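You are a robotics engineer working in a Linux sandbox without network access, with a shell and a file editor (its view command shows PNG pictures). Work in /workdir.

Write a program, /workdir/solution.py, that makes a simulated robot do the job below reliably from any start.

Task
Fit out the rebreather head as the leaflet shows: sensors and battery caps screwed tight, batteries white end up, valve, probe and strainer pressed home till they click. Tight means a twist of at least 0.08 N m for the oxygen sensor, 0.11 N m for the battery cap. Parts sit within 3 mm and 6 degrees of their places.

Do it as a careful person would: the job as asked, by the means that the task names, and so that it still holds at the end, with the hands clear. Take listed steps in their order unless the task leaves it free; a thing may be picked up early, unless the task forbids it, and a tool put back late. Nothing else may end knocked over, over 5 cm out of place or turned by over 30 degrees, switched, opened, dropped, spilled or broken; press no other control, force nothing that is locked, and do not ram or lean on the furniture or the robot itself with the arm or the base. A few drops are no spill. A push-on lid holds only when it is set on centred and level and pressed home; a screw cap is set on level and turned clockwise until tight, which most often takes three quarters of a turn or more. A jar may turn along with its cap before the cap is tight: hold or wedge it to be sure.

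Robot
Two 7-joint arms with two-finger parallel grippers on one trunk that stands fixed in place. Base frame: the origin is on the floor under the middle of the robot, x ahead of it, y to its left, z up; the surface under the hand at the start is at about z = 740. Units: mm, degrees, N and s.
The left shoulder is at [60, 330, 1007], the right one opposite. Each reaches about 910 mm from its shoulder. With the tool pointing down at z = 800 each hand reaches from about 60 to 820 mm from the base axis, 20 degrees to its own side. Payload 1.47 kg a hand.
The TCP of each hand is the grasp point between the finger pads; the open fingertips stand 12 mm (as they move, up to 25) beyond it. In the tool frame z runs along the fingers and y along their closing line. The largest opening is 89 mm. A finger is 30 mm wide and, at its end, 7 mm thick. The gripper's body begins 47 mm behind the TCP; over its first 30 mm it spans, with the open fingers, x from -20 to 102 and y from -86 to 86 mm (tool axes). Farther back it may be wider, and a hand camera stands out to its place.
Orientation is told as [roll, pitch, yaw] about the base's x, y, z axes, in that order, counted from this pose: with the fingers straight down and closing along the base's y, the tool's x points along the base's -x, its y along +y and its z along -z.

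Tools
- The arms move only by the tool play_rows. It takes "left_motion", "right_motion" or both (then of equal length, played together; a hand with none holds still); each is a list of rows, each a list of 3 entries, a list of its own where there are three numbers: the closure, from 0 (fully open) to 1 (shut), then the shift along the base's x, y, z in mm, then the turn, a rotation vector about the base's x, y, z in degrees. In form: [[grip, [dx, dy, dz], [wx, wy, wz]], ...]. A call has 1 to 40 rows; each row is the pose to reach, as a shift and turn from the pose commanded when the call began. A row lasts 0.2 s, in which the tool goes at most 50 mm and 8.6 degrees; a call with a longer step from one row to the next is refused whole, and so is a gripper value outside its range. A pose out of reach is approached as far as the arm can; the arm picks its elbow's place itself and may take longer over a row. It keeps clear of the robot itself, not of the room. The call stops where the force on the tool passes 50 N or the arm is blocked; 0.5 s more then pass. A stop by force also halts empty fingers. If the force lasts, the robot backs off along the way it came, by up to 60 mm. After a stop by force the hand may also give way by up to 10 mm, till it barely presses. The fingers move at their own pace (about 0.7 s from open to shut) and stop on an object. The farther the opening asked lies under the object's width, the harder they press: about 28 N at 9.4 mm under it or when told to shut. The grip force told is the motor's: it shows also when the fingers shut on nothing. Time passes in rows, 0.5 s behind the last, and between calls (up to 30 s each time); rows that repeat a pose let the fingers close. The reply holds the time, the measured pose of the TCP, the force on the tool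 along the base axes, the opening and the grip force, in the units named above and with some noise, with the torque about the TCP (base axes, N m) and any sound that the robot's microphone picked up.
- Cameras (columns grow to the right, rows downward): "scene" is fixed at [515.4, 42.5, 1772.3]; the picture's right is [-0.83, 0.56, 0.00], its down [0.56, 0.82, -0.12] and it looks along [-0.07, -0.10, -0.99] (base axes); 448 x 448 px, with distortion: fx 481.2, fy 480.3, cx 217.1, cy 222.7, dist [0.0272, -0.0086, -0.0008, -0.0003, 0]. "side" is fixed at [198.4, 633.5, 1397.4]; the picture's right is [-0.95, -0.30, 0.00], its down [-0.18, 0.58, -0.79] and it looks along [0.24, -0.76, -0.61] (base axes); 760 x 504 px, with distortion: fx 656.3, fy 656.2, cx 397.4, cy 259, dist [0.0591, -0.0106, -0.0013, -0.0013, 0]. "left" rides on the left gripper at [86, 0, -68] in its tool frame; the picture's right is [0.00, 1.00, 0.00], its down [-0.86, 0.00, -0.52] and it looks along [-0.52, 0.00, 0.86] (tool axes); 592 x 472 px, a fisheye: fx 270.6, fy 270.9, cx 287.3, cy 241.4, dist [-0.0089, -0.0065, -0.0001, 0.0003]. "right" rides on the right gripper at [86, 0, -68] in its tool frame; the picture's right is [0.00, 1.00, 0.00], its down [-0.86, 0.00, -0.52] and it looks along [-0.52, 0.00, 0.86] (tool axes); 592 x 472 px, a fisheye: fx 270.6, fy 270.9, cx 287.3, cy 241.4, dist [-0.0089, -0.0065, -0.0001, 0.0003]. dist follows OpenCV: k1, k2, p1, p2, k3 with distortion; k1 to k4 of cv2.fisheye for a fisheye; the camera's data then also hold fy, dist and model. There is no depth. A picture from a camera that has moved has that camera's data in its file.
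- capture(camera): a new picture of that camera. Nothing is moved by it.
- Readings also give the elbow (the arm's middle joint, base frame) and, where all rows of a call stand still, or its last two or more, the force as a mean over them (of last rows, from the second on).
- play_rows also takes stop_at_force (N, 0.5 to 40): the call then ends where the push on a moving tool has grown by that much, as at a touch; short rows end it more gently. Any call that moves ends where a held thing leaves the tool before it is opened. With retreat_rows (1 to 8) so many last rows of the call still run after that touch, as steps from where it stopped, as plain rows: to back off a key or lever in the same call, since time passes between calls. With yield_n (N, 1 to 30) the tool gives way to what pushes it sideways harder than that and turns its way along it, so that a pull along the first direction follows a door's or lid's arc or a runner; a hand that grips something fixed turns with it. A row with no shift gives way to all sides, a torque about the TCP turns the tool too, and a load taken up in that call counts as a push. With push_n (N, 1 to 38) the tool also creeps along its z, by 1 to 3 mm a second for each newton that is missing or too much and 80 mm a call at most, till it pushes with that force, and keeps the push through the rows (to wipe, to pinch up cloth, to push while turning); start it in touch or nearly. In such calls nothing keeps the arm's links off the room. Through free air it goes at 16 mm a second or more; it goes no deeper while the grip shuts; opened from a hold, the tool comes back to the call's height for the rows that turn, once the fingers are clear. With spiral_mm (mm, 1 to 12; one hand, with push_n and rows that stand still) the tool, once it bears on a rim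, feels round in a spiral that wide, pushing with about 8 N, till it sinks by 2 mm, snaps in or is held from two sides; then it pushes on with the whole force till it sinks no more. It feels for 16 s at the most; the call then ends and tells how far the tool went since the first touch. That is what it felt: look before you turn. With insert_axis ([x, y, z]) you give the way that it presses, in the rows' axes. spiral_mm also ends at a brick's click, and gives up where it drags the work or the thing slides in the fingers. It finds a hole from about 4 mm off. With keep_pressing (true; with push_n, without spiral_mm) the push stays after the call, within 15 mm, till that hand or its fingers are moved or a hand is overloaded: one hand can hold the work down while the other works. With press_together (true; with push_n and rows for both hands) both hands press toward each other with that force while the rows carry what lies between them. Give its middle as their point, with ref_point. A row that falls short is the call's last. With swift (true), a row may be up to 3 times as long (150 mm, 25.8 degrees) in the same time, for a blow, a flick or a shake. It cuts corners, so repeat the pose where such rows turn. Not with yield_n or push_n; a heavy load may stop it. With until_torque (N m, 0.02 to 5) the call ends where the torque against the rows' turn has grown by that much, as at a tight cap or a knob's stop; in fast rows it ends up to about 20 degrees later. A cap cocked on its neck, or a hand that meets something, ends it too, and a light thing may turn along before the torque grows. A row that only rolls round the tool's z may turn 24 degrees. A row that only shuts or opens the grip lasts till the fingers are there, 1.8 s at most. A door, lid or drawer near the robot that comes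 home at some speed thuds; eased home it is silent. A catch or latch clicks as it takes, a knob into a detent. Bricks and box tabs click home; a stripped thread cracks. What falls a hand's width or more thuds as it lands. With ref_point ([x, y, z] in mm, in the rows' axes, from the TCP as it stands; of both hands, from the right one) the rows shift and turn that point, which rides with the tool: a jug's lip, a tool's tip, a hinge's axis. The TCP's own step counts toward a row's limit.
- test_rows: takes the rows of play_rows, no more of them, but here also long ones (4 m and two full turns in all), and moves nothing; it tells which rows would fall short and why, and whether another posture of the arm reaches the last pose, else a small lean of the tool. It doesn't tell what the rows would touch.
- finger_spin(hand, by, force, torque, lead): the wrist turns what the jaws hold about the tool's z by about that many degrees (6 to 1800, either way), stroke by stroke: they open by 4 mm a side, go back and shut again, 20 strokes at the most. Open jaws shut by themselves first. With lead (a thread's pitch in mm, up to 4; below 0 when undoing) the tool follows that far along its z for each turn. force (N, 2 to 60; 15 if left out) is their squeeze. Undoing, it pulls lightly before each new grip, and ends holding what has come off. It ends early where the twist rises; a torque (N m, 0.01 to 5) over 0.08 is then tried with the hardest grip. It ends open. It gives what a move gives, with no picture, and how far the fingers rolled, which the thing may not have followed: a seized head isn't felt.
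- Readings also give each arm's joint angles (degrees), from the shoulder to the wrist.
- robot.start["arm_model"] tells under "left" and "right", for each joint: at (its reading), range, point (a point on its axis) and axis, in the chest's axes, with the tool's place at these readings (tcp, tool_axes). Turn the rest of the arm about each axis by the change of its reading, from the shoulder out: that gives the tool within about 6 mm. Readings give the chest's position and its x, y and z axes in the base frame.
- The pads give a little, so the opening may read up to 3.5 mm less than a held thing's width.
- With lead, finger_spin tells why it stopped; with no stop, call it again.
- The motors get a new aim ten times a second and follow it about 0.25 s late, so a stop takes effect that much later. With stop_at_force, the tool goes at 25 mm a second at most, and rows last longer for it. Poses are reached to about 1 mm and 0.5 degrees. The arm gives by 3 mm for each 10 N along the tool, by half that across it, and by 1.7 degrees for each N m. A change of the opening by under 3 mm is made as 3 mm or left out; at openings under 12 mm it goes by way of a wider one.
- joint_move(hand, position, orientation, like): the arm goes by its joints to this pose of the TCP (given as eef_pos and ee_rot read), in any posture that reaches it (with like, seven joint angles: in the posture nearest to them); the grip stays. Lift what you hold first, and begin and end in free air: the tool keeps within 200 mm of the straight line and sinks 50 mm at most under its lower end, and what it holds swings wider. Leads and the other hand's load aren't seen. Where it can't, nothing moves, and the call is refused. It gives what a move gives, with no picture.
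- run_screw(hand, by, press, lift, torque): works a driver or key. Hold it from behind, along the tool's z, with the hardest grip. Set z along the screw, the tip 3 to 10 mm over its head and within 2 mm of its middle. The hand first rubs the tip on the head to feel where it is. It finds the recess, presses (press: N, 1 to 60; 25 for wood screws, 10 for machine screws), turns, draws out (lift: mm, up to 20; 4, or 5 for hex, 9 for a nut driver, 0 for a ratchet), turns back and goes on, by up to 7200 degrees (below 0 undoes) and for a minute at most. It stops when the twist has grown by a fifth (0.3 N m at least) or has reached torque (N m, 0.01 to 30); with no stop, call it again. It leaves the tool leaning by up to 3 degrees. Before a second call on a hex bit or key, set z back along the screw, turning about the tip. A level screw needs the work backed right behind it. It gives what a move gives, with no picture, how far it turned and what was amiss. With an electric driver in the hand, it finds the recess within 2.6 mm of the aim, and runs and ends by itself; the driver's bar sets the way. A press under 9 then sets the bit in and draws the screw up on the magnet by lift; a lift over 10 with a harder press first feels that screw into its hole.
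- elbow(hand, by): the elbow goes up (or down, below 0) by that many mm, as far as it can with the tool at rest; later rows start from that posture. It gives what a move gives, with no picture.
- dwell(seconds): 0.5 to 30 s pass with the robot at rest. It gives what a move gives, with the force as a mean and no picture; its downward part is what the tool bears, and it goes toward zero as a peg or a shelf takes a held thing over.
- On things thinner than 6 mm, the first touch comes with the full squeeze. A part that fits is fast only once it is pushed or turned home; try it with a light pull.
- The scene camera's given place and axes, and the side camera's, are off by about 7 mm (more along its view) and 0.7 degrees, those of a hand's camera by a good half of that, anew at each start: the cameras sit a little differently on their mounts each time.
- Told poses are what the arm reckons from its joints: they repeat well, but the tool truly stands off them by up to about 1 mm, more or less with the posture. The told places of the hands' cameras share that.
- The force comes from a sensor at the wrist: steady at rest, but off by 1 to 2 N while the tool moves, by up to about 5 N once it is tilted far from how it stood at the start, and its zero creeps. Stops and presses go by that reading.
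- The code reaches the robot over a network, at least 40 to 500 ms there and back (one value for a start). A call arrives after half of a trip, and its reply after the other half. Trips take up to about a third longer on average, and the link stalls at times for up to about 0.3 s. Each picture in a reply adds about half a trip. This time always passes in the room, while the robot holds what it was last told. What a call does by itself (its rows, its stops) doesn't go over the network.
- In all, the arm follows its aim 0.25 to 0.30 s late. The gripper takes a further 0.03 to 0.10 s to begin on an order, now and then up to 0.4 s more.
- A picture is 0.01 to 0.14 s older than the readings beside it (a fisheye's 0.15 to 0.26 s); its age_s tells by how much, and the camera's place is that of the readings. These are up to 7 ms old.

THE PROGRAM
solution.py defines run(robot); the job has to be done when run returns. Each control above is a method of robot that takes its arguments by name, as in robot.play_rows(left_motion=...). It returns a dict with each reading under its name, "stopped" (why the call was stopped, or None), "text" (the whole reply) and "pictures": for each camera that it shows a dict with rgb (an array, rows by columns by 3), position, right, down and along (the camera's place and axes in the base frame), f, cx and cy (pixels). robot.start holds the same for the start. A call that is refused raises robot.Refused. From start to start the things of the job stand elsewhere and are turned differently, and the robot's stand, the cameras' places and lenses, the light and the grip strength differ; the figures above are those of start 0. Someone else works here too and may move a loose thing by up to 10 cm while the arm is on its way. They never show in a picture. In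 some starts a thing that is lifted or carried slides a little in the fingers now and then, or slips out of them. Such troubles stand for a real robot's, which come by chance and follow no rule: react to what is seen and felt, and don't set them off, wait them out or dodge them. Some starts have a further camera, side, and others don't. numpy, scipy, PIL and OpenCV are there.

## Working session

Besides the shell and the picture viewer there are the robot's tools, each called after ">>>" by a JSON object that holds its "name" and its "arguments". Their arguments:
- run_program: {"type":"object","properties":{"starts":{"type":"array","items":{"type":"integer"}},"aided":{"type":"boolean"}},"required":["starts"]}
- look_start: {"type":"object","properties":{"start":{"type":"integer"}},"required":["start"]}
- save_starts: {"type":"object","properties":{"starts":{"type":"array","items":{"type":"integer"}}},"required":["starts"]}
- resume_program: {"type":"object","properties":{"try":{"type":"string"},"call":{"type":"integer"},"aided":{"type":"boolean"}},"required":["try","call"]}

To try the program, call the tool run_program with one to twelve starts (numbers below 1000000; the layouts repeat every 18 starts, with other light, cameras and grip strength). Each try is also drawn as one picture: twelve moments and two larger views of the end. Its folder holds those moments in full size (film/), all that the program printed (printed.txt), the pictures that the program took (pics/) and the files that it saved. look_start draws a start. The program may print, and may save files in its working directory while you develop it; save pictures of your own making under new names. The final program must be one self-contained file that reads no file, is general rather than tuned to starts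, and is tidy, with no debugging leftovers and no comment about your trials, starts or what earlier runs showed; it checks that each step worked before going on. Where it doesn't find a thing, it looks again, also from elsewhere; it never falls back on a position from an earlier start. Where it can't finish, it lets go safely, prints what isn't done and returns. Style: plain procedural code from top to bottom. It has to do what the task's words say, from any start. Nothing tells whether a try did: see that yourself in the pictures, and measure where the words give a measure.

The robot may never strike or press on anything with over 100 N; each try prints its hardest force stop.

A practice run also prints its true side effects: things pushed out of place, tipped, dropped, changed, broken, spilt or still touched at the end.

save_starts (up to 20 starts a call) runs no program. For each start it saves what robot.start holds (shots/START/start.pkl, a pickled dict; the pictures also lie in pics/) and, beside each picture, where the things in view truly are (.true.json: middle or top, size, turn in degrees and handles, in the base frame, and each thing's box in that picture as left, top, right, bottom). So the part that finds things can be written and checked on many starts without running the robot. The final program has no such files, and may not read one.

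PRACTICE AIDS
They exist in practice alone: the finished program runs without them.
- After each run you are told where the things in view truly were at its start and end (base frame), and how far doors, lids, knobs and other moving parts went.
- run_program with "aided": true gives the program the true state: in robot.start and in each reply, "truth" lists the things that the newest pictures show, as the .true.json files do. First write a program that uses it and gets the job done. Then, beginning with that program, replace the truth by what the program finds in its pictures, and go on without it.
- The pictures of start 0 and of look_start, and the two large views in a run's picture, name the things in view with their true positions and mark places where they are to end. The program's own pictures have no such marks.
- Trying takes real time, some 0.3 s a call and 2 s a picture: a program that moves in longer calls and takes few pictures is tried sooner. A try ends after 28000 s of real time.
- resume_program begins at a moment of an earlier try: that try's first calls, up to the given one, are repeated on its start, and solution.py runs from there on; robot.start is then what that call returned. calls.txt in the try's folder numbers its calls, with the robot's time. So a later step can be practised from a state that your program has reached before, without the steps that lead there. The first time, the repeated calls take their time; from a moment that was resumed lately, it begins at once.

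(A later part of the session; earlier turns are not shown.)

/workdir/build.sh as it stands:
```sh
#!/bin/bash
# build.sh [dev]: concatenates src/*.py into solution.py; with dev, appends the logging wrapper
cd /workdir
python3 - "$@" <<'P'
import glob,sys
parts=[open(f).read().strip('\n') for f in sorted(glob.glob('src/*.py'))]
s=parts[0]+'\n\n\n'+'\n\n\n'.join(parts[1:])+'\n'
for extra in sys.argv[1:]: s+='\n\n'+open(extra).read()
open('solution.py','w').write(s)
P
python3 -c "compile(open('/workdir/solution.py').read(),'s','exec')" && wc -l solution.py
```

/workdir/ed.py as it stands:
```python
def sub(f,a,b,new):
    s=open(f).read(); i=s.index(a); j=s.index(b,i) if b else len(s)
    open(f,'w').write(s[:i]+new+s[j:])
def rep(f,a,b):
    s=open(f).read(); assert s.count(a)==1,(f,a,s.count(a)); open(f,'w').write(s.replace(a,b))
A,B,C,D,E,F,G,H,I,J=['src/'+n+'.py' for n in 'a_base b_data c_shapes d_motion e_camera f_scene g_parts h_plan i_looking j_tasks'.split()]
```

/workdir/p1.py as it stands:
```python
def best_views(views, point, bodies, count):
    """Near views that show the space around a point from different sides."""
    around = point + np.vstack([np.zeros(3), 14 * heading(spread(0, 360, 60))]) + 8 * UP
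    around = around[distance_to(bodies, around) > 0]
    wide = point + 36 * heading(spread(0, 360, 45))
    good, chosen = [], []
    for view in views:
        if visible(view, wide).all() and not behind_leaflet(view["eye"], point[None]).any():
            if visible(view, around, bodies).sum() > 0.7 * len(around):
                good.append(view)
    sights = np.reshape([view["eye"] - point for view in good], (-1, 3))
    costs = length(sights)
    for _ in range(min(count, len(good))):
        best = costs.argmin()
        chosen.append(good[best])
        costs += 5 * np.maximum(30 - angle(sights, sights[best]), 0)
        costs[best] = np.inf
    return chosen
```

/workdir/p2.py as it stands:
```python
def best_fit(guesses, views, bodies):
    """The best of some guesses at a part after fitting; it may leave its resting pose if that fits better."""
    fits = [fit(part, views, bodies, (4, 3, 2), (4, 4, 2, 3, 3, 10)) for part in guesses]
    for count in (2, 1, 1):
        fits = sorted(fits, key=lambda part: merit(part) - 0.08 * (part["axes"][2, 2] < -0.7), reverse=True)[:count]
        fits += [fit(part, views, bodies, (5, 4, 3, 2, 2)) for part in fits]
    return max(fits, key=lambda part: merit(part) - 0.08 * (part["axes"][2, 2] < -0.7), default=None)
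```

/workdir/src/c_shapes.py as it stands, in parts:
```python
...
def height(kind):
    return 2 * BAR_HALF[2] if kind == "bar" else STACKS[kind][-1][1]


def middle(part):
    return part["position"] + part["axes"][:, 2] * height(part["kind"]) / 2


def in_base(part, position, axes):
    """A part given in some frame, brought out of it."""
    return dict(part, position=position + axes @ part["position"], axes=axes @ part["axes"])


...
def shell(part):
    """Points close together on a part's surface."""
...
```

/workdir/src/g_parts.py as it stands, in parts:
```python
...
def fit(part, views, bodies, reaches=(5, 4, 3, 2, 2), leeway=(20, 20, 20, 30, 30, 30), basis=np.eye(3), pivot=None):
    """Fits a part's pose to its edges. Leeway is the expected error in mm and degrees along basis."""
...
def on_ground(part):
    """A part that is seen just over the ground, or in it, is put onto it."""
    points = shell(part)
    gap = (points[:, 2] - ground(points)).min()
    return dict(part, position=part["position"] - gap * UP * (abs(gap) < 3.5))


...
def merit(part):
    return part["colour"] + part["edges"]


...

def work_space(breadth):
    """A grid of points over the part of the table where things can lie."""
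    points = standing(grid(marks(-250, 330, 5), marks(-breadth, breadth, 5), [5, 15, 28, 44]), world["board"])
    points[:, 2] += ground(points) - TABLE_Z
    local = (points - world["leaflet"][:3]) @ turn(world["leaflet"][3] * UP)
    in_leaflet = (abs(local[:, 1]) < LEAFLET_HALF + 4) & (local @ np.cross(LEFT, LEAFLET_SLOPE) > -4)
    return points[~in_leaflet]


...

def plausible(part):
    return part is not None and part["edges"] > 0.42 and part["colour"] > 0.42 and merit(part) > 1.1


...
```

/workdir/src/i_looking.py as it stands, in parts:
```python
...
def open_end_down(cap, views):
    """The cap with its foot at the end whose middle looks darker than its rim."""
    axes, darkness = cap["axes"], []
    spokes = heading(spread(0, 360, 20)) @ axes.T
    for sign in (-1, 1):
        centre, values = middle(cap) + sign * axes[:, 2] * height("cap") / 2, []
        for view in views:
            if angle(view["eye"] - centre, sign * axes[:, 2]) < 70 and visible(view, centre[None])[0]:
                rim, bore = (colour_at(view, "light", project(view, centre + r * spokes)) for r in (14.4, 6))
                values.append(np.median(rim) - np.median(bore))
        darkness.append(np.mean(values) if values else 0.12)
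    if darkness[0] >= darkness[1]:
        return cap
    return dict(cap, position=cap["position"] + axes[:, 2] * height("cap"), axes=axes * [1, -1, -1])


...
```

```bash
cd /workdir && python3 - <<'P'
from ed import *
sub(G,'def best_views(','def work_space(',open('p1.py').read()+'\n\n')
sub(G,'def best_fit(','def plausible(','''def best_fit(guesses, views, bodies):
    """The best of some guesses at a part after fitting; it may leave its resting pose if that fits better."""

    def likelihood(part):
        return merit(part) - 0.08 * (part["axes"][2, 2] < -0.7)

    fits = [fit(part, views, bodies, (4, 3, 2), (4, 4, 2, 3, 3, 10)) for part in guesses]
    for count in (2, 1, 1):
        fits = sorted(fits, key=likelihood, reverse=True)[:count]
        fits += [fit(part, views, bodies, (5, 4, 3, 2, 2)) for part in fits]
    return max(fits, key=likelihood, default=None)


''')
rep(G,'''    """A part that is seen just over the ground, or in it, is put onto it."""
    points = shell(part)
''','''    """A part that is seen just over the ground, or in it, is put onto it. The sleeve's ends are alike."""
    if part["kind"] == "sleeve" and part["axes"][2, 2] < 0:
        part = end_for_end(part)
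    points = shell(part)
''')
rep(C,'''def in_base(part, position, axes):''','''def end_for_end(part):
    return dict(part, position=2 * middle(part) - part["position"], axes=part["axes"] * [1, -1, -1])


def in_base(part, position, axes):''')
rep(I,'''    if darkness[0] >= darkness[1]:
        return cap
    return dict(cap, position=cap["position"] + axes[:, 2] * height("cap"), axes=axes * [1, -1, -1])
''','''    return cap if darkness[0] >= darkness[1] else end_for_end(cap)
''')
P
time python3 u30.py 'runs/01[67]_*'
```

```text
016_start21 #0 n=13 31s first-missing [] still [] bad []
016_start21 #55 n=8 14s first-missing [] still [] bad []
016_start22 #0 n=13 33s first-missing [] still [] bad []
016_start23 #0 n=13 31s first-missing [] still [] bad []
016_start24 #0 n=13 27s first-missing [] still [] bad []
016_start26 #0 n=13 36s first-missing [] still [] bad [('cap', (3.3), 26, 0, (1.5))]
016_start26 #53 n=8 14s first-missing [] still [] bad []
016_start26 #61 n=8 17s first-missing [] still [] bad []
016_start28 #0 n=13 27s first-missing [] still [] bad []
016_start30 #0 n=13 35s first-missing [] still [] bad []
016_start30 #35 n=11 19s first-missing [] still [] bad [('battery', (5.3), 90, 90, (1.71))]
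016_start33 #0 n=13 28s first-missing [] still [] bad []
016_start33 #69 n=6 11s first-missing [] still [] bad []
016_start33 #94 n=3 5s first-missing [] still [] bad []
016_start34 #0 n=13 25s first-missing [] still [] bad []
016_start34 #84 n=3 5s first-missing [] still [] bad []
017_start144 #0 n=13 24s first-missing [] still [] bad []
017_start19 #0 n=13 26s first-missing [] still [] bad []
017_start25 #0 n=13 18s first-missing [] still [] bad []
017_start25 #35 n=11 12s first-missing [] still [] bad []
017_start27 #0 n=13 19s first-missing [] still [] bad [('strainer', (1.6), 22, 33, (1.73))]
017_start27 #80 n=5 5s first-missing [] still [] bad []
017_start27 #94 n=5 6s first-missing [] still [] bad []
017_start32 #0 n=13 20s first-missing [] still [] bad []
017_start35 #0 n=13 20s first-missing [] still [] bad []
017_start35 #35 n=11 15s first-missing [] still [] bad []
017_start35 #56 n=9 19s first-missing ['valve'] still [] bad []
017_start37 #0 n=13 24s first-missing [] still [] bad []
017_start37 #48 n=9 10s first-missing [] still [] bad []
017_start37 #107 n=1 1s first-missing [] still [] bad []
017_start39 #0 n=13 23s first-missing [] still [] bad []
017_start39 #85 n=4 5s first-missing [] still [] bad []
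017_start39 #94 n=4 5s first-missing [] still [] bad []
017_start43 #0 n=13 27s first-missing [] still [] bad []
017_start45 #0 n=13 26s first-missing [] still [] bad []
017_start45 #62 n=7 8s first-missing [] still [] bad []
017_start45 #88 n=5 5s first-missing [] still [] bad []
017_start50 #0 n=13 24s first-missing [] still [] bad []
real	6m2.914s
user	11m27.755s
sys	0m10.432s
```

```bash
cd /workdir && time python3 mt.py "[0,1,2,3,4,5,6,7,8,11,12,13,14,15,16]" 2>&1 | cut -c1-260
```

```text
0 sim 985 cpu 54: rearrange ['sensor']; put_down ['left']; rearrange ['valve']; put_down ['right']; 
1 sim 977 cpu 42: 
2 sim 990 cpu 49: rearrange ['probe']; put_down ['left']; 
3 sim 1031 cpu 55: rearrange ['valve']; put_down ['left']; rearrange ['probe']; put_down ['right']; 
     ('reach', 'right', ('pick', 'make_way', 'travel')) [433.0, 177.0, 77.0]
4 sim 977 cpu 46: rearrange ['sensor']; put_down ['left']; 
5 sim 1024 cpu 53: rearrange ['sensor']; put_down ['left']; rearrange ['sensor']; put_down ['right']; 
6 sim 968 cpu 42: 
7 sim 980 cpu 43: rearrange ['sensor']; put_down ['left']; 
8 sim 954 cpu 40: rearrange ['probe']; put_down ['left']; 
11 sim 955 cpu 37: 
12 sim 973 cpu 48: 
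13 sim 989 cpu 42: rearrange ['valve']; put_down ['left']; 
14 sim 948 cpu 47: 
     ('near', 'left', ('pick', 'travel')) (np.float64(3.7), [396.0, -148.0, 823.0])
15 sim 986 cpu 45: rearrange ['probe']; put_down ['right']; 
16 sim 836 cpu 34: rearrange ['sensor']; SETBACK right sensor no sensor is to be seen; 
real	5m49.816s
user	11m1.003s
sys	0m2.811s
```

```bash
cd /workdir && ./build.sh devwrap.py
```

```text
2059 solution.py
```

>>> {"name": "run_program", "arguments": {"starts": [63,71,70,57,56,58,59,60,62,64,65,67], "aided": true}}

```text
start 63: the program ran to its end; ended at 1271 s after 448 calls; force stops 0; side effects: none; picture: runs/018_start63/film.png
truly, at the start (base frame, mm): sensor contact bar middle [590.0, 115.0, 769.0], turned -90.0 degrees; battery middle [704.0, -394.0, 749.0], turned 0.0 degrees; battery middle [606.0, -203.0, 783.0], turned -123.0 degrees; centre tube middle [707.0, 181.0, 791.0], turned 125.0 degrees; water trap sleeve middle [653.0, 103.0, 769.0], turned -176.0 degrees; oxygen sensor middle [492.0, 230.0, 755.0], turned 144.0 degrees; oxygen sensor middle [447.0, -19.0, 755.0], turned 168.0 degrees; oxygen sensor middle [450.0, 141.0, 760.0], turned 165.0 degrees; battery cap middle [441.0, -278.0, 756.0], turned -85.0 degrees; battery cap middle [546.0, -383.0, 756.0], turned -180.0 degrees; solenoid valve middle [428.0, -178.0, 753.0], turned -58.0 degrees; temperature probe middle [734.0, -307.0, 758.0], turned -29.0 degrees; strainer cap middle [459.0, 25.0, 757.0], turned 69.0 degrees; rebreather head middle [630.0, -80.0, 797.0], turned -90.0 degrees; rebreather job board middle [605.0, -80.0, 754.0], turned -90.0 degrees
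truly, at the end (base frame, mm): sensor contact bar middle [588.0, -80.0, 839.0], turned -90.0 degrees; battery middle [657.0, -134.0, 823.0], turned 61.0 degrees; battery middle [658.0, -25.0, 823.0], turned -121.0 degrees; centre tube middle [641.0, -80.0, 831.0], turned 98.0 degrees; water trap sleeve middle [642.0, -81.0, 829.0], turned -121.0 degrees; oxygen sensor middle [588.0, -24.0, 819.0], turned -111.0 degrees; oxygen sensor middle [588.0, -80.0, 819.0], turned 83.0 degrees; oxygen sensor middle [588.0, -136.0, 819.0], turned 90.0 degrees; battery cap middle [658.0, -134.0, 847.0], turned -25.0 degrees; battery cap middle [658.0, -26.0, 847.0], turned -165.0 degrees; solenoid valve middle [696.0, -58.0, 819.0], turned -179.0 degrees; temperature probe middle [696.0, -104.0, 817.0], turned -108.0 degrees; strainer cap middle [641.0, -80.0, 867.0], turned 6.0 degrees
The head is fitted out.

start 71: the program ran to its end; ended at 1578 s after 664 calls; force stops 0; side effects: none; picture: runs/018_start71/film.png
truly, at the start (base frame, mm): sensor contact bar middle [640.0, 115.0, 769.0], turned -90.0 degrees; battery middle [637.0, -322.0, 783.0], turned 164.0 degrees; battery middle [771.0, -205.0, 783.0], turned 56.0 degrees; centre tube middle [757.0, 187.0, 791.0], turned -107.0 degrees; water trap sleeve middle [681.0, -214.0, 769.0], turned 153.0 degrees; oxygen sensor middle [499.0, 64.0, 759.0], turned 156.0 degrees; oxygen sensor middle [750.0, 93.0, 766.0], turned -20.0 degrees; oxygen sensor middle [517.0, 118.0, 765.0], turned 73.0 degrees; battery cap middle [727.0, -303.0, 765.0], turned -48.0 degrees; battery cap middle [485.0, -148.0, 757.0], turned 93.0 degrees; solenoid valve middle [522.0, -342.0, 763.0], turned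 23.0 degrees; temperature probe middle [599.0, -298.0, 758.0], turned 15.0 degrees; strainer cap middle [547.0, -97.0, 759.0], turned -113.0 degrees; rebreather head middle [680.0, -80.0, 797.0], turned -90.0 degrees; rebreather job board middle [655.0, -80.0, 754.0], turned -90.0 degrees
truly, at the end (base frame, mm): sensor contact bar middle [639.0, -79.0, 839.0], turned -90.0 degrees; battery middle [709.0, -134.0, 823.0], turned -173.0 degrees; battery middle [708.0, -26.0, 823.0], turned 79.0 degrees; centre tube middle [757.0, 187.0, 791.0], turned -107.0 degrees; water trap sleeve middle [681.0, -214.0, 769.0], turned 153.0 degrees; oxygen sensor middle [639.0, -136.0, 819.0], turned 178.0 degrees; oxygen sensor middle [638.0, -24.0, 819.0], turned 143.0 degrees; oxygen sensor middle [638.0, -80.0, 819.0], turned 123.0 degrees; battery cap middle [708.0, -26.0, 847.0], turned -65.0 degrees; battery cap middle [543.0, -11.0, 765.0], turned 153.0 degrees; solenoid valve middle [746.0, -57.0, 819.0], turned -131.0 degrees; temperature probe middle [746.0, -103.0, 816.0], turned 98.0 degrees; strainer cap middle [547.0, -97.0, 759.0], turned -113.0 degrees
right cap: the cap did not go into its socket
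right cap: the cap did not go into its socket
right cap: the right hand missed the cap
right cap: the cap did not go into its socket
right cap: the cap did not go into its socket
right cap: the cap did not go into its socket
Not done: right cap, tube, sleeve, strainer

start 70: the program ran to its end; ended at 1247 s after 433 calls; force stops 0; side effects: none; picture: runs/018_start70/film.png
truly, at the start (base frame, mm): sensor contact bar middle [540.0, 115.0, 769.0], turned -90.0 degrees; battery middle [428.0, -302.0, 783.0], turned -10.0 degrees; battery middle [463.0, -169.0, 783.0], turned -83.0 degrees; centre tube middle [665.0, 273.0, 758.0], turned 167.0 degrees; water trap sleeve middle [481.0, 217.0, 765.0], turned 64.0 degrees; oxygen sensor middle [679.0, 74.0, 766.0], turned -9.0 degrees; oxygen sensor middle [441.0, -35.0, 766.0], turned 10.0 degrees; oxygen sensor middle [401.0, 31.0, 759.0], turned 159.0 degrees; battery cap middle [686.0, -336.0, 765.0], turned -143.0 degrees; battery cap middle [452.0, -118.0, 765.0], turned -100.0 degrees; solenoid valve middle [494.0, -348.0, 764.0], turned 71.0 degrees; temperature probe middle [430.0, -236.0, 759.0], turned -28.0 degrees; strainer cap middle [566.0, -308.0, 759.0], turned 55.0 degrees; rebreather head middle [580.0, -80.0, 797.0], turned -90.0 degrees; rebreather job board middle [555.0, -80.0, 754.0], turned -90.0 degrees
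truly, at the end (base frame, mm): sensor contact bar middle [539.0, -80.0, 839.0], turned -90.0 degrees; battery middle [608.0, -26.0, 823.0], turned -64.0 degrees; centre tube middle [592.0, -80.0, 831.0], turned 75.0 degrees; water trap sleeve middle [592.0, -80.0, 829.0], turned -33.0 degrees; oxygen sensor middle [538.0, -80.0, 819.0], turned 133.0 degrees; oxygen sensor middle [538.0, -24.0, 819.0], turned -137.0 degrees; oxygen sensor middle [538.0, -136.0, 819.0], turned 137.0 degrees; battery cap middle [608.0, -26.0, 847.0], turned -112.0 degrees; battery cap middle [608.0, -134.0, 847.0], turned -108.0 degrees; solenoid valve middle [646.0, -58.0, 819.0], turned 76.0 degrees; temperature probe middle [646.0, -104.0, 817.0], turned 99.0 degrees; strainer cap middle [592.0, -80.0, 867.0], turned 78.0 degrees; blue hose middle [703.0, -505.0, 744.0]; red hose middle [702.0, -623.0, 744.0]
The head is fitted out.

start 57: the program ran to its end; ended at 809 s after 287 calls; force stops 0; side effects: none; picture: runs/018_start57/film.png
truly, at the start (base frame, mm): sensor contact bar middle [540.0, 115.0, 769.0], turned -90.0 degrees; battery middle [611.0, -343.0, 783.0], turned 129.0 degrees; battery middle [378.0, -329.0, 749.0], turned -90.0 degrees; centre tube middle [651.0, 189.0, 791.0], turned 81.0 degrees; water trap sleeve middle [421.0, -150.0, 769.0], turned -152.0 degrees; oxygen sensor middle [600.0, 127.0, 766.0], turned 67.0 degrees; oxygen sensor middle [644.0, 57.0, 766.0], turned -59.0 degrees; oxygen sensor middle [415.0, 171.0, 765.0], turned 74.0 degrees; battery cap middle [395.0, 18.0, 757.0], turned 92.0 degrees; battery cap middle [557.0, -295.0, 765.0], turned -69.0 degrees; solenoid valve middle [442.0, -248.0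, 764.0], turned -26.0 degrees; temperature probe middle [584.0, -197.0, 758.0], turned 75.0 degrees; strainer cap middle [675.0, -260.0, 759.0], turned 153.0 degrees; rebreather head middle [580.0, -80.0, 797.0], turned -90.0 degrees; rebreather job board middle [555.0, -80.0, 754.0], turned -90.0 degrees
truly, at the end (base frame, mm): sensor contact bar middle [538.0, -80.0, 839.0], turned -89.0 degrees; battery middle [611.0, -343.0, 783.0], turned 129.0 degrees; battery middle [378.0, -329.0, 749.0], turned -90.0 degrees; centre tube middle [651.0, 189.0, 791.0], turned 81.0 degrees; water trap sleeve middle [421.0, -150.0, 769.0], turned -152.0 degrees; oxygen sensor middle [538.0, -136.0, 819.0], turned 147.0 degrees; oxygen sensor middle [538.0, -80.0, 819.0], turned 97.0 degrees; oxygen sensor middle [538.0, -24.0, 819.0], turned 131.0 degrees; battery cap middle [395.0, 18.0, 757.0], turned 92.0 degrees; battery cap middle [557.0, -295.0, 765.0], turned -69.0 degrees; solenoid valve middle [646.0, -58.0, 820.0], turned 154.0 degrees; temperature probe middle [526.0, -179.0, 759.0], turned 74.0 degrees; strainer cap middle [675.0, -260.0, 759.0], turned 153.0 degrees; blue hose middle [703.0, -505.0, 744.0]; red hose middle [702.0, -623.0, 744.0]
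probe: the probe is not where it was
probe: the probe is out of reach
probe: the probe is out of reach
probe: the probe is not where it was
probe: the probe is out of reach
probe: the probe is not where it was
Not done: probe, left battery, right battery, left cap, right cap, tube, sleeve, strainer

start 56: the program ran to its end; ended at 1172 s after 413 calls; force stops 0; side effects: none; picture: runs/018_start56/film.png
truly, at the start (base frame, mm): sensor contact bar middle [590.0, 65.0, 769.0], turned -90.0 degrees; battery middle [432.0, -263.0, 749.0], turned -85.0 degrees; battery middle [562.0, -289.0, 783.0], turned 21.0 degrees; centre tube middle [819.0, 112.0, 758.0], turned -92.0 degrees; water trap sleeve middle [674.0, 108.0, 769.0], turned 75.0 degrees; oxygen sensor middle [506.0, 146.0, 765.0], turned 119.0 degrees; oxygen sensor middle [485.0, 53.0, 766.0], turned -23.0 degrees; oxygen sensor middle [487.0, -55.0, 766.0], turned -73.0 degrees; battery cap middle [577.0, -344.0, 765.0], turned -77.0 degrees; battery cap middle [678.0, -289.0, 765.0], turned -147.0 degrees; solenoid valve middle [559.0, -393.0, 764.0], turned -82.0 degrees; temperature probe middle [513.0, -215.0, 758.0], turned 60.0 degrees; strainer cap middle [459.0, -350.0, 757.0], turned -32.0 degrees; rebreather head middle [630.0, -130.0, 797.0], turned -90.0 degrees; rebreather job board middle [605.0, -130.0, 754.0], turned -90.0 degrees
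truly, at the end (base frame, mm): sensor contact bar middle [588.0, -130.0, 839.0], turned -89.0 degrees; battery middle [658.0, -184.0, 823.0], turned 21.0 degrees; battery middle [658.0, -76.0, 823.0], turned 33.0 degrees; centre tube middle [642.0, -130.0, 831.0], turned -118.0 degrees; water trap sleeve middle [642.0, -130.0, 829.0], turned 132.0 degrees; oxygen sensor middle [588.0, -186.0, 819.0], turned -140.0 degrees; oxygen sensor middle [588.0, -130.0, 819.0], turned 99.0 degrees; oxygen sensor middle [588.0, -74.0, 819.0], turned 136.0 degrees; battery cap middle [658.0, -184.0, 847.0], turned -68.0 degrees; battery cap middle [658.0, -76.0, 847.0], turned -128.0 degrees; solenoid valve middle [696.0, -108.0, 820.0], turned -110.0 degrees; temperature probe middle [696.0, -154.0, 816.0], turned 121.0 degrees; strainer cap middle [642.0, -130.0, 867.0], turned 61.0 degrees
The head is fitted out.

start 58: the program ran to its end; ended at 1289 s after 399 calls; force stops 0; side effects: none; picture: runs/018_start58/film.png
truly, at the start (base frame, mm): sensor contact bar middle [590.0, 215.0, 769.0], turned -90.0 degrees; battery middle [475.0, -180.0, 783.0], turned -141.0 degrees; battery middle [671.0, -209.0, 783.0], turned -124.0 degrees; centre tube middle [699.0, 149.0, 791.0], turned -91.0 degrees; water trap sleeve middle [484.0, 70.0, 769.0], turned -75.0 degrees; oxygen sensor middle [476.0, -21.0, 766.0], turned 36.0 degrees; oxygen sensor middle [552.0, 248.0, 766.0], turned -25.0 degrees; oxygen sensor middle [473.0, 261.0, 765.0], turned 29.0 degrees; battery cap middle [477.0, 153.0, 765.0], turned -77.0 degrees; battery cap middle [620.0, -194.0, 765.0], turned -63.0 degrees; solenoid valve middle [622.0, -103.0, 764.0],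 turned 126.0 degrees; temperature probe middle [409.0, -150.0, 748.0], turned -172.0 degrees; strainer cap middle [548.0, -247.0, 759.0], turned 73.0 degrees; rebreather head middle [630.0, 20.0, 797.0], turned -90.0 degrees; rebreather job board middle [605.0, 20.0, 754.0], turned -90.0 degrees
truly, at the end (base frame, mm): sensor contact bar middle [589.0, 21.0, 839.0], turned -90.0 degrees; battery middle [658.0, 74.0, 823.0], turned -115.0 degrees; battery middle [658.0, -34.0, 823.0], turned -102.0 degrees; centre tube middle [642.0, 20.0, 831.0], turned -106.0 degrees; water trap sleeve middle [642.0, 20.0, 829.0], turned -137.0 degrees; oxygen sensor middle [588.0, 76.0, 819.0], turned -121.0 degrees; oxygen sensor middle [588.0, -36.0, 819.0], turned 91.0 degrees; oxygen sensor middle [588.0, 20.0, 819.0], turned -97.0 degrees; battery cap middle [658.0, 74.0, 847.0], turned -71.0 degrees; battery cap middle [658.0, -34.0, 847.0], turned -48.0 degrees; solenoid valve middle [696.0, 42.0, 820.0], turned -122.0 degrees; temperature probe middle [696.0, -4.0, 817.0], turned 154.0 degrees; strainer cap middle [642.0, 20.0, 867.0], turned 112.0 degrees
The head is fitted out.

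start 59: the program ran to its end; ended at 1381 s after 429 calls; force stops 0; side effects: none; picture: runs/018_start59/film.png
truly, at the start (base frame, mm): sensor contact bar middle [590.0, 115.0, 769.0], turned -90.0 degrees; battery middle [479.0, -109.0, 783.0], turned 142.0 degrees; battery middle [432.0, -201.0, 749.0], turned 87.0 degrees; centre tube middle [675.0, 160.0, 791.0], turned 90.0 degrees; water trap sleeve middle [701.0, 62.0, 769.0], turned 136.0 degrees; oxygen sensor middle [891.0, 175.0, 755.0], turned 178.0 degrees; oxygen sensor middle [475.0, 115.0, 766.0], turned 0.0 degrees; oxygen sensor middle [506.0, -60.0, 766.0], turned 169.0 degrees; battery cap middle [497.0, -1.0, 765.0], turned -96.0 degrees; battery cap middle [656.0, -204.0, 765.0], turned -86.0 degrees; solenoid valve middle [598.0, -232.0, 764.0], turned 81.0 degrees; temperature probe middle [717.0, -258.0, 758.0], turned -44.0 degrees; strainer cap middle [750.0, -363.0, 754.0], turned -127.0 degrees; rebreather head middle [630.0, -80.0, 797.0], turned -90.0 degrees; rebreather job board middle [605.0, -80.0, 754.0], turned -90.0 degrees
truly, at the end (base frame, mm): sensor contact bar middle [588.0, -80.0, 839.0], turned -90.0 degrees; battery middle [658.0, -26.0, 823.0], turned 172.0 degrees; battery middle [658.0, -134.0, 823.0], turned -126.0 degrees; centre tube middle [641.0, -80.0, 831.0], turned 59.0 degrees; water trap sleeve middle [641.0, -80.0, 829.0], turned -165.0 degrees; oxygen sensor middle [587.0, -136.0, 819.0], turned -36.0 degrees; oxygen sensor middle [588.0, -24.0, 819.0], turned -98.0 degrees; oxygen sensor middle [588.0, -80.0, 819.0], turned -121.0 degrees; battery cap middle [657.0, -134.0, 847.0], turned -116.0 degrees;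 battery cap middle [658.0, -26.0, 847.0], turned -8.0 degrees; solenoid valve middle [696.0, -58.0, 819.0], turned -119.0 degrees; temperature probe middle [696.0, -104.0, 816.0], turned -99.0 degrees; strainer cap middle [641.0, -80.0, 867.0], turned -114.0 degrees
The head is fitted out.

start 60: the program ran to its end; ended at 1362 s after 509 calls; force stops 0; side effects: none; picture: runs/018_start60/film.png
truly, at the start (base frame, mm): sensor contact bar middle [590.0, 65.0, 769.0], turned -90.0 degrees; battery middle [548.0, -443.0, 749.0], turned 0.0 degrees; battery middle [568.0, -314.0, 783.0], turned 54.0 degrees; centre tube middle [726.0, 237.0, 758.0], turned 160.0 degrees; water trap sleeve middle [710.0, 27.0, 769.0], turned 173.0 degrees; oxygen sensor middle [480.0, 151.0, 765.0], turned 23.0 degrees; oxygen sensor middle [474.0, 43.0, 766.0], turned -40.0 degrees; oxygen sensor middle [635.0, -3.0, 766.0], turned -104.0 degrees; battery cap middle [735.0, -399.0, 765.0], turned -112.0 degrees; battery cap middle [468.0, -300.0, 765.0], turned 55.0 degrees; solenoid valve middle [618.0, -370.0, 764.0], turned -134.0 degrees; temperature probe middle [496.0, -92.0, 758.0], turned 25.0 degrees; strainer cap middle [700.0, -276.0, 759.0], turned -55.0 degrees; rebreather head middle [630.0, -130.0, 797.0], turned -90.0 degrees; rebreather job board middle [605.0, -130.0, 754.0], turned -90.0 degrees
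truly, at the end (base frame, mm): sensor contact bar middle [588.0, -130.0, 839.0], turned -90.0 degrees; battery middle [657.0, -184.0, 823.0], turned -142.0 degrees; battery middle [657.0, -76.0, 823.0], turned 81.0 degrees; centre tube middle [641.0, -130.0, 831.0], turned 177.0 degrees; water trap sleeve middle [641.0, -130.0, 829.0], turned -124.0 degrees; oxygen sensor middle [587.0, -74.0, 819.0], turned 133.0 degrees; oxygen sensor middle [587.0, -186.0, 819.0], turned 94.0 degrees; oxygen sensor middle [587.0, -130.0, 819.0], turned 135.0 degrees; battery cap middle [657.0, -76.0, 847.0], turned -84.0 degrees; battery cap middle [657.0, -184.0, 847.0], turned 68.0 degrees; solenoid valve middle [695.0, -108.0, 819.0], turned -126.0 degrees; temperature probe middle [695.0, -154.0, 816.0], turned 99.0 degrees; strainer cap middle [641.0, -130.0, 867.0], turned -43.0 degrees
left battery: the battery slipped out of the right hand
tube: the tube slipped out of the left hand
tube: the tube slipped out of the left hand
The head is fitted out.

start 62: the program ran to its end; ended at 1382 s after 422 calls; force stops 0; side effects: none; picture: runs/018_start62/film.png
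truly, at the start (base frame, mm): sensor contact bar middle [540.0, 165.0, 769.0], turned -90.0 degrees; battery middle [382.0, -41.0, 749.0], turned -90.0 degrees; battery middle [456.0, -73.0, 783.0], turned -146.0 degrees; centre tube middle [445.0, 12.0, 791.0], turned -152.0 degrees; water trap sleeve middle [620.0, 125.0, 769.0], turned 90.0 degrees; oxygen sensor middle [679.0, 209.0, 765.0], turned 110.0 degrees; oxygen sensor middle [470.0, 153.0, 778.0], turned -90.0 degrees; oxygen sensor middle [620.0, 183.0, 766.0], turned -156.0 degrees; battery cap middle [503.0, -219.0, 765.0], turned -137.0 degrees; battery cap middle [438.0, -172.0, 765.0], turned -83.0 degrees; solenoid valve middle [642.0, -300.0, 763.0], turned -167.0 degrees; temperature probe middle [457.0, -127.0, 758.0], turned -112.0 degrees; strainer cap middle [657.0, -221.0, 759.0], turned 93.0 degrees; rebreather head middle [580.0, -30.0, 797.0], turned -90.0 degrees; rebreather job board middle [555.0, -30.0, 754.0], turned -90.0 degrees
truly, at the end (base frame, mm): sensor contact bar middle [539.0, -29.0, 839.0], turned -90.0 degrees; battery middle [609.0, -84.0, 823.0], turned 9.0 degrees; battery middle [609.0, 24.0, 823.0], turned -130.0 degrees; centre tube middle [592.0, -30.0, 831.0], turned -162.0 degrees; water trap sleeve middle [592.0, -30.0, 829.0], turned 22.0 degrees; oxygen sensor middle [538.0, -30.0, 819.0], turned 132.0 degrees; oxygen sensor middle [538.0, 26.0, 819.0], turned -95.0 degrees; oxygen sensor middle [538.0, -86.0, 819.0], turned 85.0 degrees; battery cap middle [608.0, 24.0, 847.0], turned -120.0 degrees; battery cap middle [608.0, -84.0, 847.0], turned -93.0 degrees; solenoid valve middle [646.0, -8.0, 819.0], turned -131.0 degrees; temperature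 probe middle [646.0, -54.0, 817.0], turned 131.0 degrees; strainer cap middle [592.0, -30.0, 867.0], turned 112.0 degrees; blue hose middle [702.0, -455.0, 744.0]; red hose middle [702.0, -573.0, 744.0]
right battery: the battery is out of reach
The head is fitted out.

start 64: the program ran to its end; ended at 1202 s after 420 calls; force stops 0; side effects: none; picture: runs/018_start64/film.png
truly, at the start (base frame, mm): sensor contact bar middle [540.0, 215.0, 769.0], turned -90.0 degrees; battery middle [498.0, -212.0, 783.0], turned -169.0 degrees; battery middle [634.0, -156.0, 783.0], turned 2.0 degrees; centre tube middle [433.0, 258.0, 791.0], turned -78.0 degrees; water trap sleeve middle [652.0, 189.0, 769.0], turned -132.0 degrees; oxygen sensor middle [422.0, 95.0, 765.0], turned -7.0 degrees; oxygen sensor middle [437.0, 39.0, 765.0], turned -42.0 degrees; oxygen sensor middle [437.0, 181.0, 765.0], turned -140.0 degrees; battery cap middle [451.0, -55.0, 765.0], turned 3.0 degrees; battery cap middle [724.0, -231.0, 757.0], turned -86.0 degrees; solenoid valve middle [628.0, -205.0, 763.0], turned 135.0 degrees; temperature probe middle [580.0, -97.0, 758.0], turned 92.0 degrees; strainer cap middle [534.0, -128.0, 759.0], turned 63.0 degrees; rebreather head middle [580.0, 20.0, 797.0], turned -90.0 degrees; rebreather job board middle [555.0, 20.0, 754.0], turned -90.0 degrees
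truly, at the end (base frame, mm): sensor contact bar middle [539.0, 20.0, 839.0], turned -90.0 degrees; battery middle [608.0, 74.0, 823.0], turned 27.0 degrees; centre tube middle [592.0, 21.0, 831.0], turned -92.0 degrees; water trap sleeve middle [593.0, 21.0, 829.0], turned 155.0 degrees; oxygen sensor middle [538.0, 76.0, 819.0], turned 130.0 degrees; oxygen sensor middle [538.0, 20.0, 819.0], turned 139.0 degrees; oxygen sensor middle [538.0, -36.0, 819.0], turned -123.0 degrees; battery cap middle [608.0, 74.0, 847.0], turned 15.0 degrees; battery cap middle [608.0, -34.0, 847.0], turned -12.0 degrees; solenoid valve middle [646.0, 42.0, 820.0], turned -122.0 degrees; temperature probe middle [646.0, -4.0, 817.0], turned -108.0 degrees; strainer cap middle [592.0, 21.0, 867.0], turned 79.0 degrees; red hose middle [702.0, -523.0, 744.0]; blue hose middle [702.0, -405.0, 744.0]
The head is fitted out.

start 65: the program ran to its end; ended at 1110 s after 383 calls; force stops 0; side effects: none; picture: runs/018_start65/film.png
truly, at the start (base frame, mm): sensor contact bar middle [540.0, 215.0, 769.0], turned -90.0 degrees; battery middle [418.0, -11.0, 783.0], turned -84.0 degrees; battery middle [430.0, -167.0, 783.0], turned 113.0 degrees; centre tube middle [638.0, 380.0, 758.0], turned 158.0 degrees; water trap sleeve middle [419.0, 42.0, 769.0], turned -174.0 degrees; oxygen sensor middle [505.0, 236.0, 766.0], turned -52.0 degrees; oxygen sensor middle [675.0, 177.0, 766.0], turned -22.0 degrees; oxygen sensor middle [501.0, 326.0, 755.0], turned 19.0 degrees; battery cap middle [430.0, 110.0, 765.0], turned 33.0 degrees; battery cap middle [658.0, -215.0, 765.0], turned 44.0 degrees; solenoid valve middle [549.0, -215.0, 764.0], turned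 71.0 degrees; temperature probe middle [428.0, -67.0, 758.0], turned 80.0 degrees; strainer cap middle [633.0, -148.0, 759.0], turned 111.0 degrees; rebreather head middle [580.0, 20.0, 797.0], turned -90.0 degrees; rebreather job board middle [555.0, 20.0, 754.0], turned -90.0 degrees; rebreather head leaflet middle [831.0, -56.0, 873.0], turned -90.0 degrees
truly, at the end (base frame, mm): sensor contact bar middle [539.0, 19.0, 839.0], turned -90.0 degrees; battery middle [608.0, -34.0, 823.0], turned -101.0 degrees; battery middle [608.0, 74.0, 823.0], turned 138.0 degrees; centre tube middle [592.0, 19.0, 831.0], turned 105.0 degrees; water trap sleeve middle [592.0, 19.0, 829.0], turned -129.0 degrees; oxygen sensor middle [538.0, -36.0, 819.0], turned -48.0 degrees; oxygen sensor middle [538.0, 20.0, 819.0], turned 142.0 degrees; oxygen sensor middle [538.0, 76.0, 819.0], turned -155.0 degrees; battery cap middle [608.0, -34.0, 847.0], turned 16.0 degrees; battery cap middle [608.0, 74.0, 847.0], turned 71.0 degrees; solenoid valve middle [646.0, 42.0, 819.0], turned -96.0 degrees; temperature probe middle [646.0, -4.0, 816.0], turned 131.0 degrees; strainer cap middle [592.0, 19.0, 867.0], turned 126.0 degrees; red hose middle [702.0, -523.0, 744.0]; blue hose middle [702.0, -405.0, 744.0]
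The head is fitted out.

start 67: the program ran to its end; ended at 1144 s after 405 calls; force stops 0; side effects: none; picture: runs/018_start67/film.png
truly, at the start (base frame, mm): sensor contact bar middle [490.0, 215.0, 769.0], turned -90.0 degrees; battery middle [387.0, -148.0, 783.0], turned -18.0 degrees; battery middle [502.0, -200.0, 783.0], turned -80.0 degrees; centre tube middle [641.0, 269.0, 791.0], turned 179.0 degrees; water trap sleeve middle [566.0, 275.0, 769.0], turned 115.0 degrees; oxygen sensor middle [634.0, 177.0, 766.0], turned -30.0 degrees; oxygen sensor middle [554.0, 168.0, 766.0], turned 66.0 degrees; oxygen sensor middle [313.0, 45.0, 754.0], turned 49.0 degrees; battery cap middle [630.0, -119.0, 765.0], turned -158.0 degrees; battery cap middle [370.0, -14.0, 765.0], turned -82.0 degrees; solenoid valve middle [439.0, -181.0, 764.0], turned 116.0 degrees; temperature probe middle [620.0, -185.0, 759.0], turned -14.0 degrees; strainer cap middle [653.0, -232.0, 757.0], turned 35.0 degrees; rebreather head middle [530.0, 20.0, 797.0], turned -90.0 degrees; rebreather job board middle [505.0, 20.0, 754.0], turned -90.0 degrees
truly, at the end (base frame, mm): sensor contact bar middle [488.0, 21.0, 839.0], turned -91.0 degrees; battery middle [557.0, -34.0, 823.0], turned -4.0 degrees; battery middle [558.0, 74.0, 823.0], turned -60.0 degrees; centre tube middle [541.0, 20.0, 831.0], turned 156.0 degrees; water trap sleeve middle [542.0, 19.0, 829.0], turned 36.0 degrees; oxygen sensor middle [488.0, 76.0, 819.0], turned 117.0 degrees; oxygen sensor middle [488.0, 20.0, 819.0], turned -141.0 degrees; oxygen sensor middle [487.0, -36.0, 819.0], turned 138.0 degrees; battery cap middle [558.0, 74.0, 847.0], turned -133.0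 degrees; battery cap middle [557.0, -34.0, 847.0], turned -71.0 degrees; solenoid valve middle [596.0, 42.0, 819.0], turned -132.0 degrees; temperature probe middle [595.0, -4.0, 816.0], turned -130.0 degrees; strainer cap middle [541.0, 20.0, 867.0], turned 78.0 degrees; red hose middle [652.0, -523.0, 744.0]; blue hose middle [652.0, -405.0, 744.0]
The head is fitted out.
```

```bash
cd /workdir; grep -n "fill\|!" runs/018_start71/log.txt | cut -c1-150
```

```text
59:  69.4  > fill ['left sensor']
113: 236.6  > fill ['middle sensor']
194: 451.9  > fill ['right sensor']
246: 588.5  > fill ['contact bar']
277: 622.9  > fill ['valve']
337: 700.1  > fill ['probe']
416: 807.8  > fill ['left battery']
446: 844.1  > fill ['right battery']
476: 879.2  > fill ['left cap']
513: 992.6  > fill ['right cap']
603:1091.4   ! set_in the cap did not go into its socket
604:1091.4  ! fill the cap did not go into its socket
632:1116.3  > fill ['right cap']
705:1192.8   ! set_in the cap did not go into its socket
706:1192.8  ! fill the cap did not go into its socket
739:1224.6  > fill ['right cap']
753:1250.0    ! close_on the right hand missed the cap
754:1250.0   ! pick the right hand missed the cap
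755:1250.0  ! fill the right hand missed the cap
778:1266.5  > fill ['right cap']
854:1348.6   ! set_in the cap did not go into its socket
855:1348.6  ! fill the cap did not go into its socket
883:1373.7  > fill ['right cap']
956:1452.2   ! set_in the cap did not go into its socket
957:1452.2  ! fill the cap did not go into its socket
985:1477.3  > fill ['right cap']
1062:1562.8   ! set_in the cap did not go into its socket
1063:1562.8  ! fill the cap did not go into its socket
```

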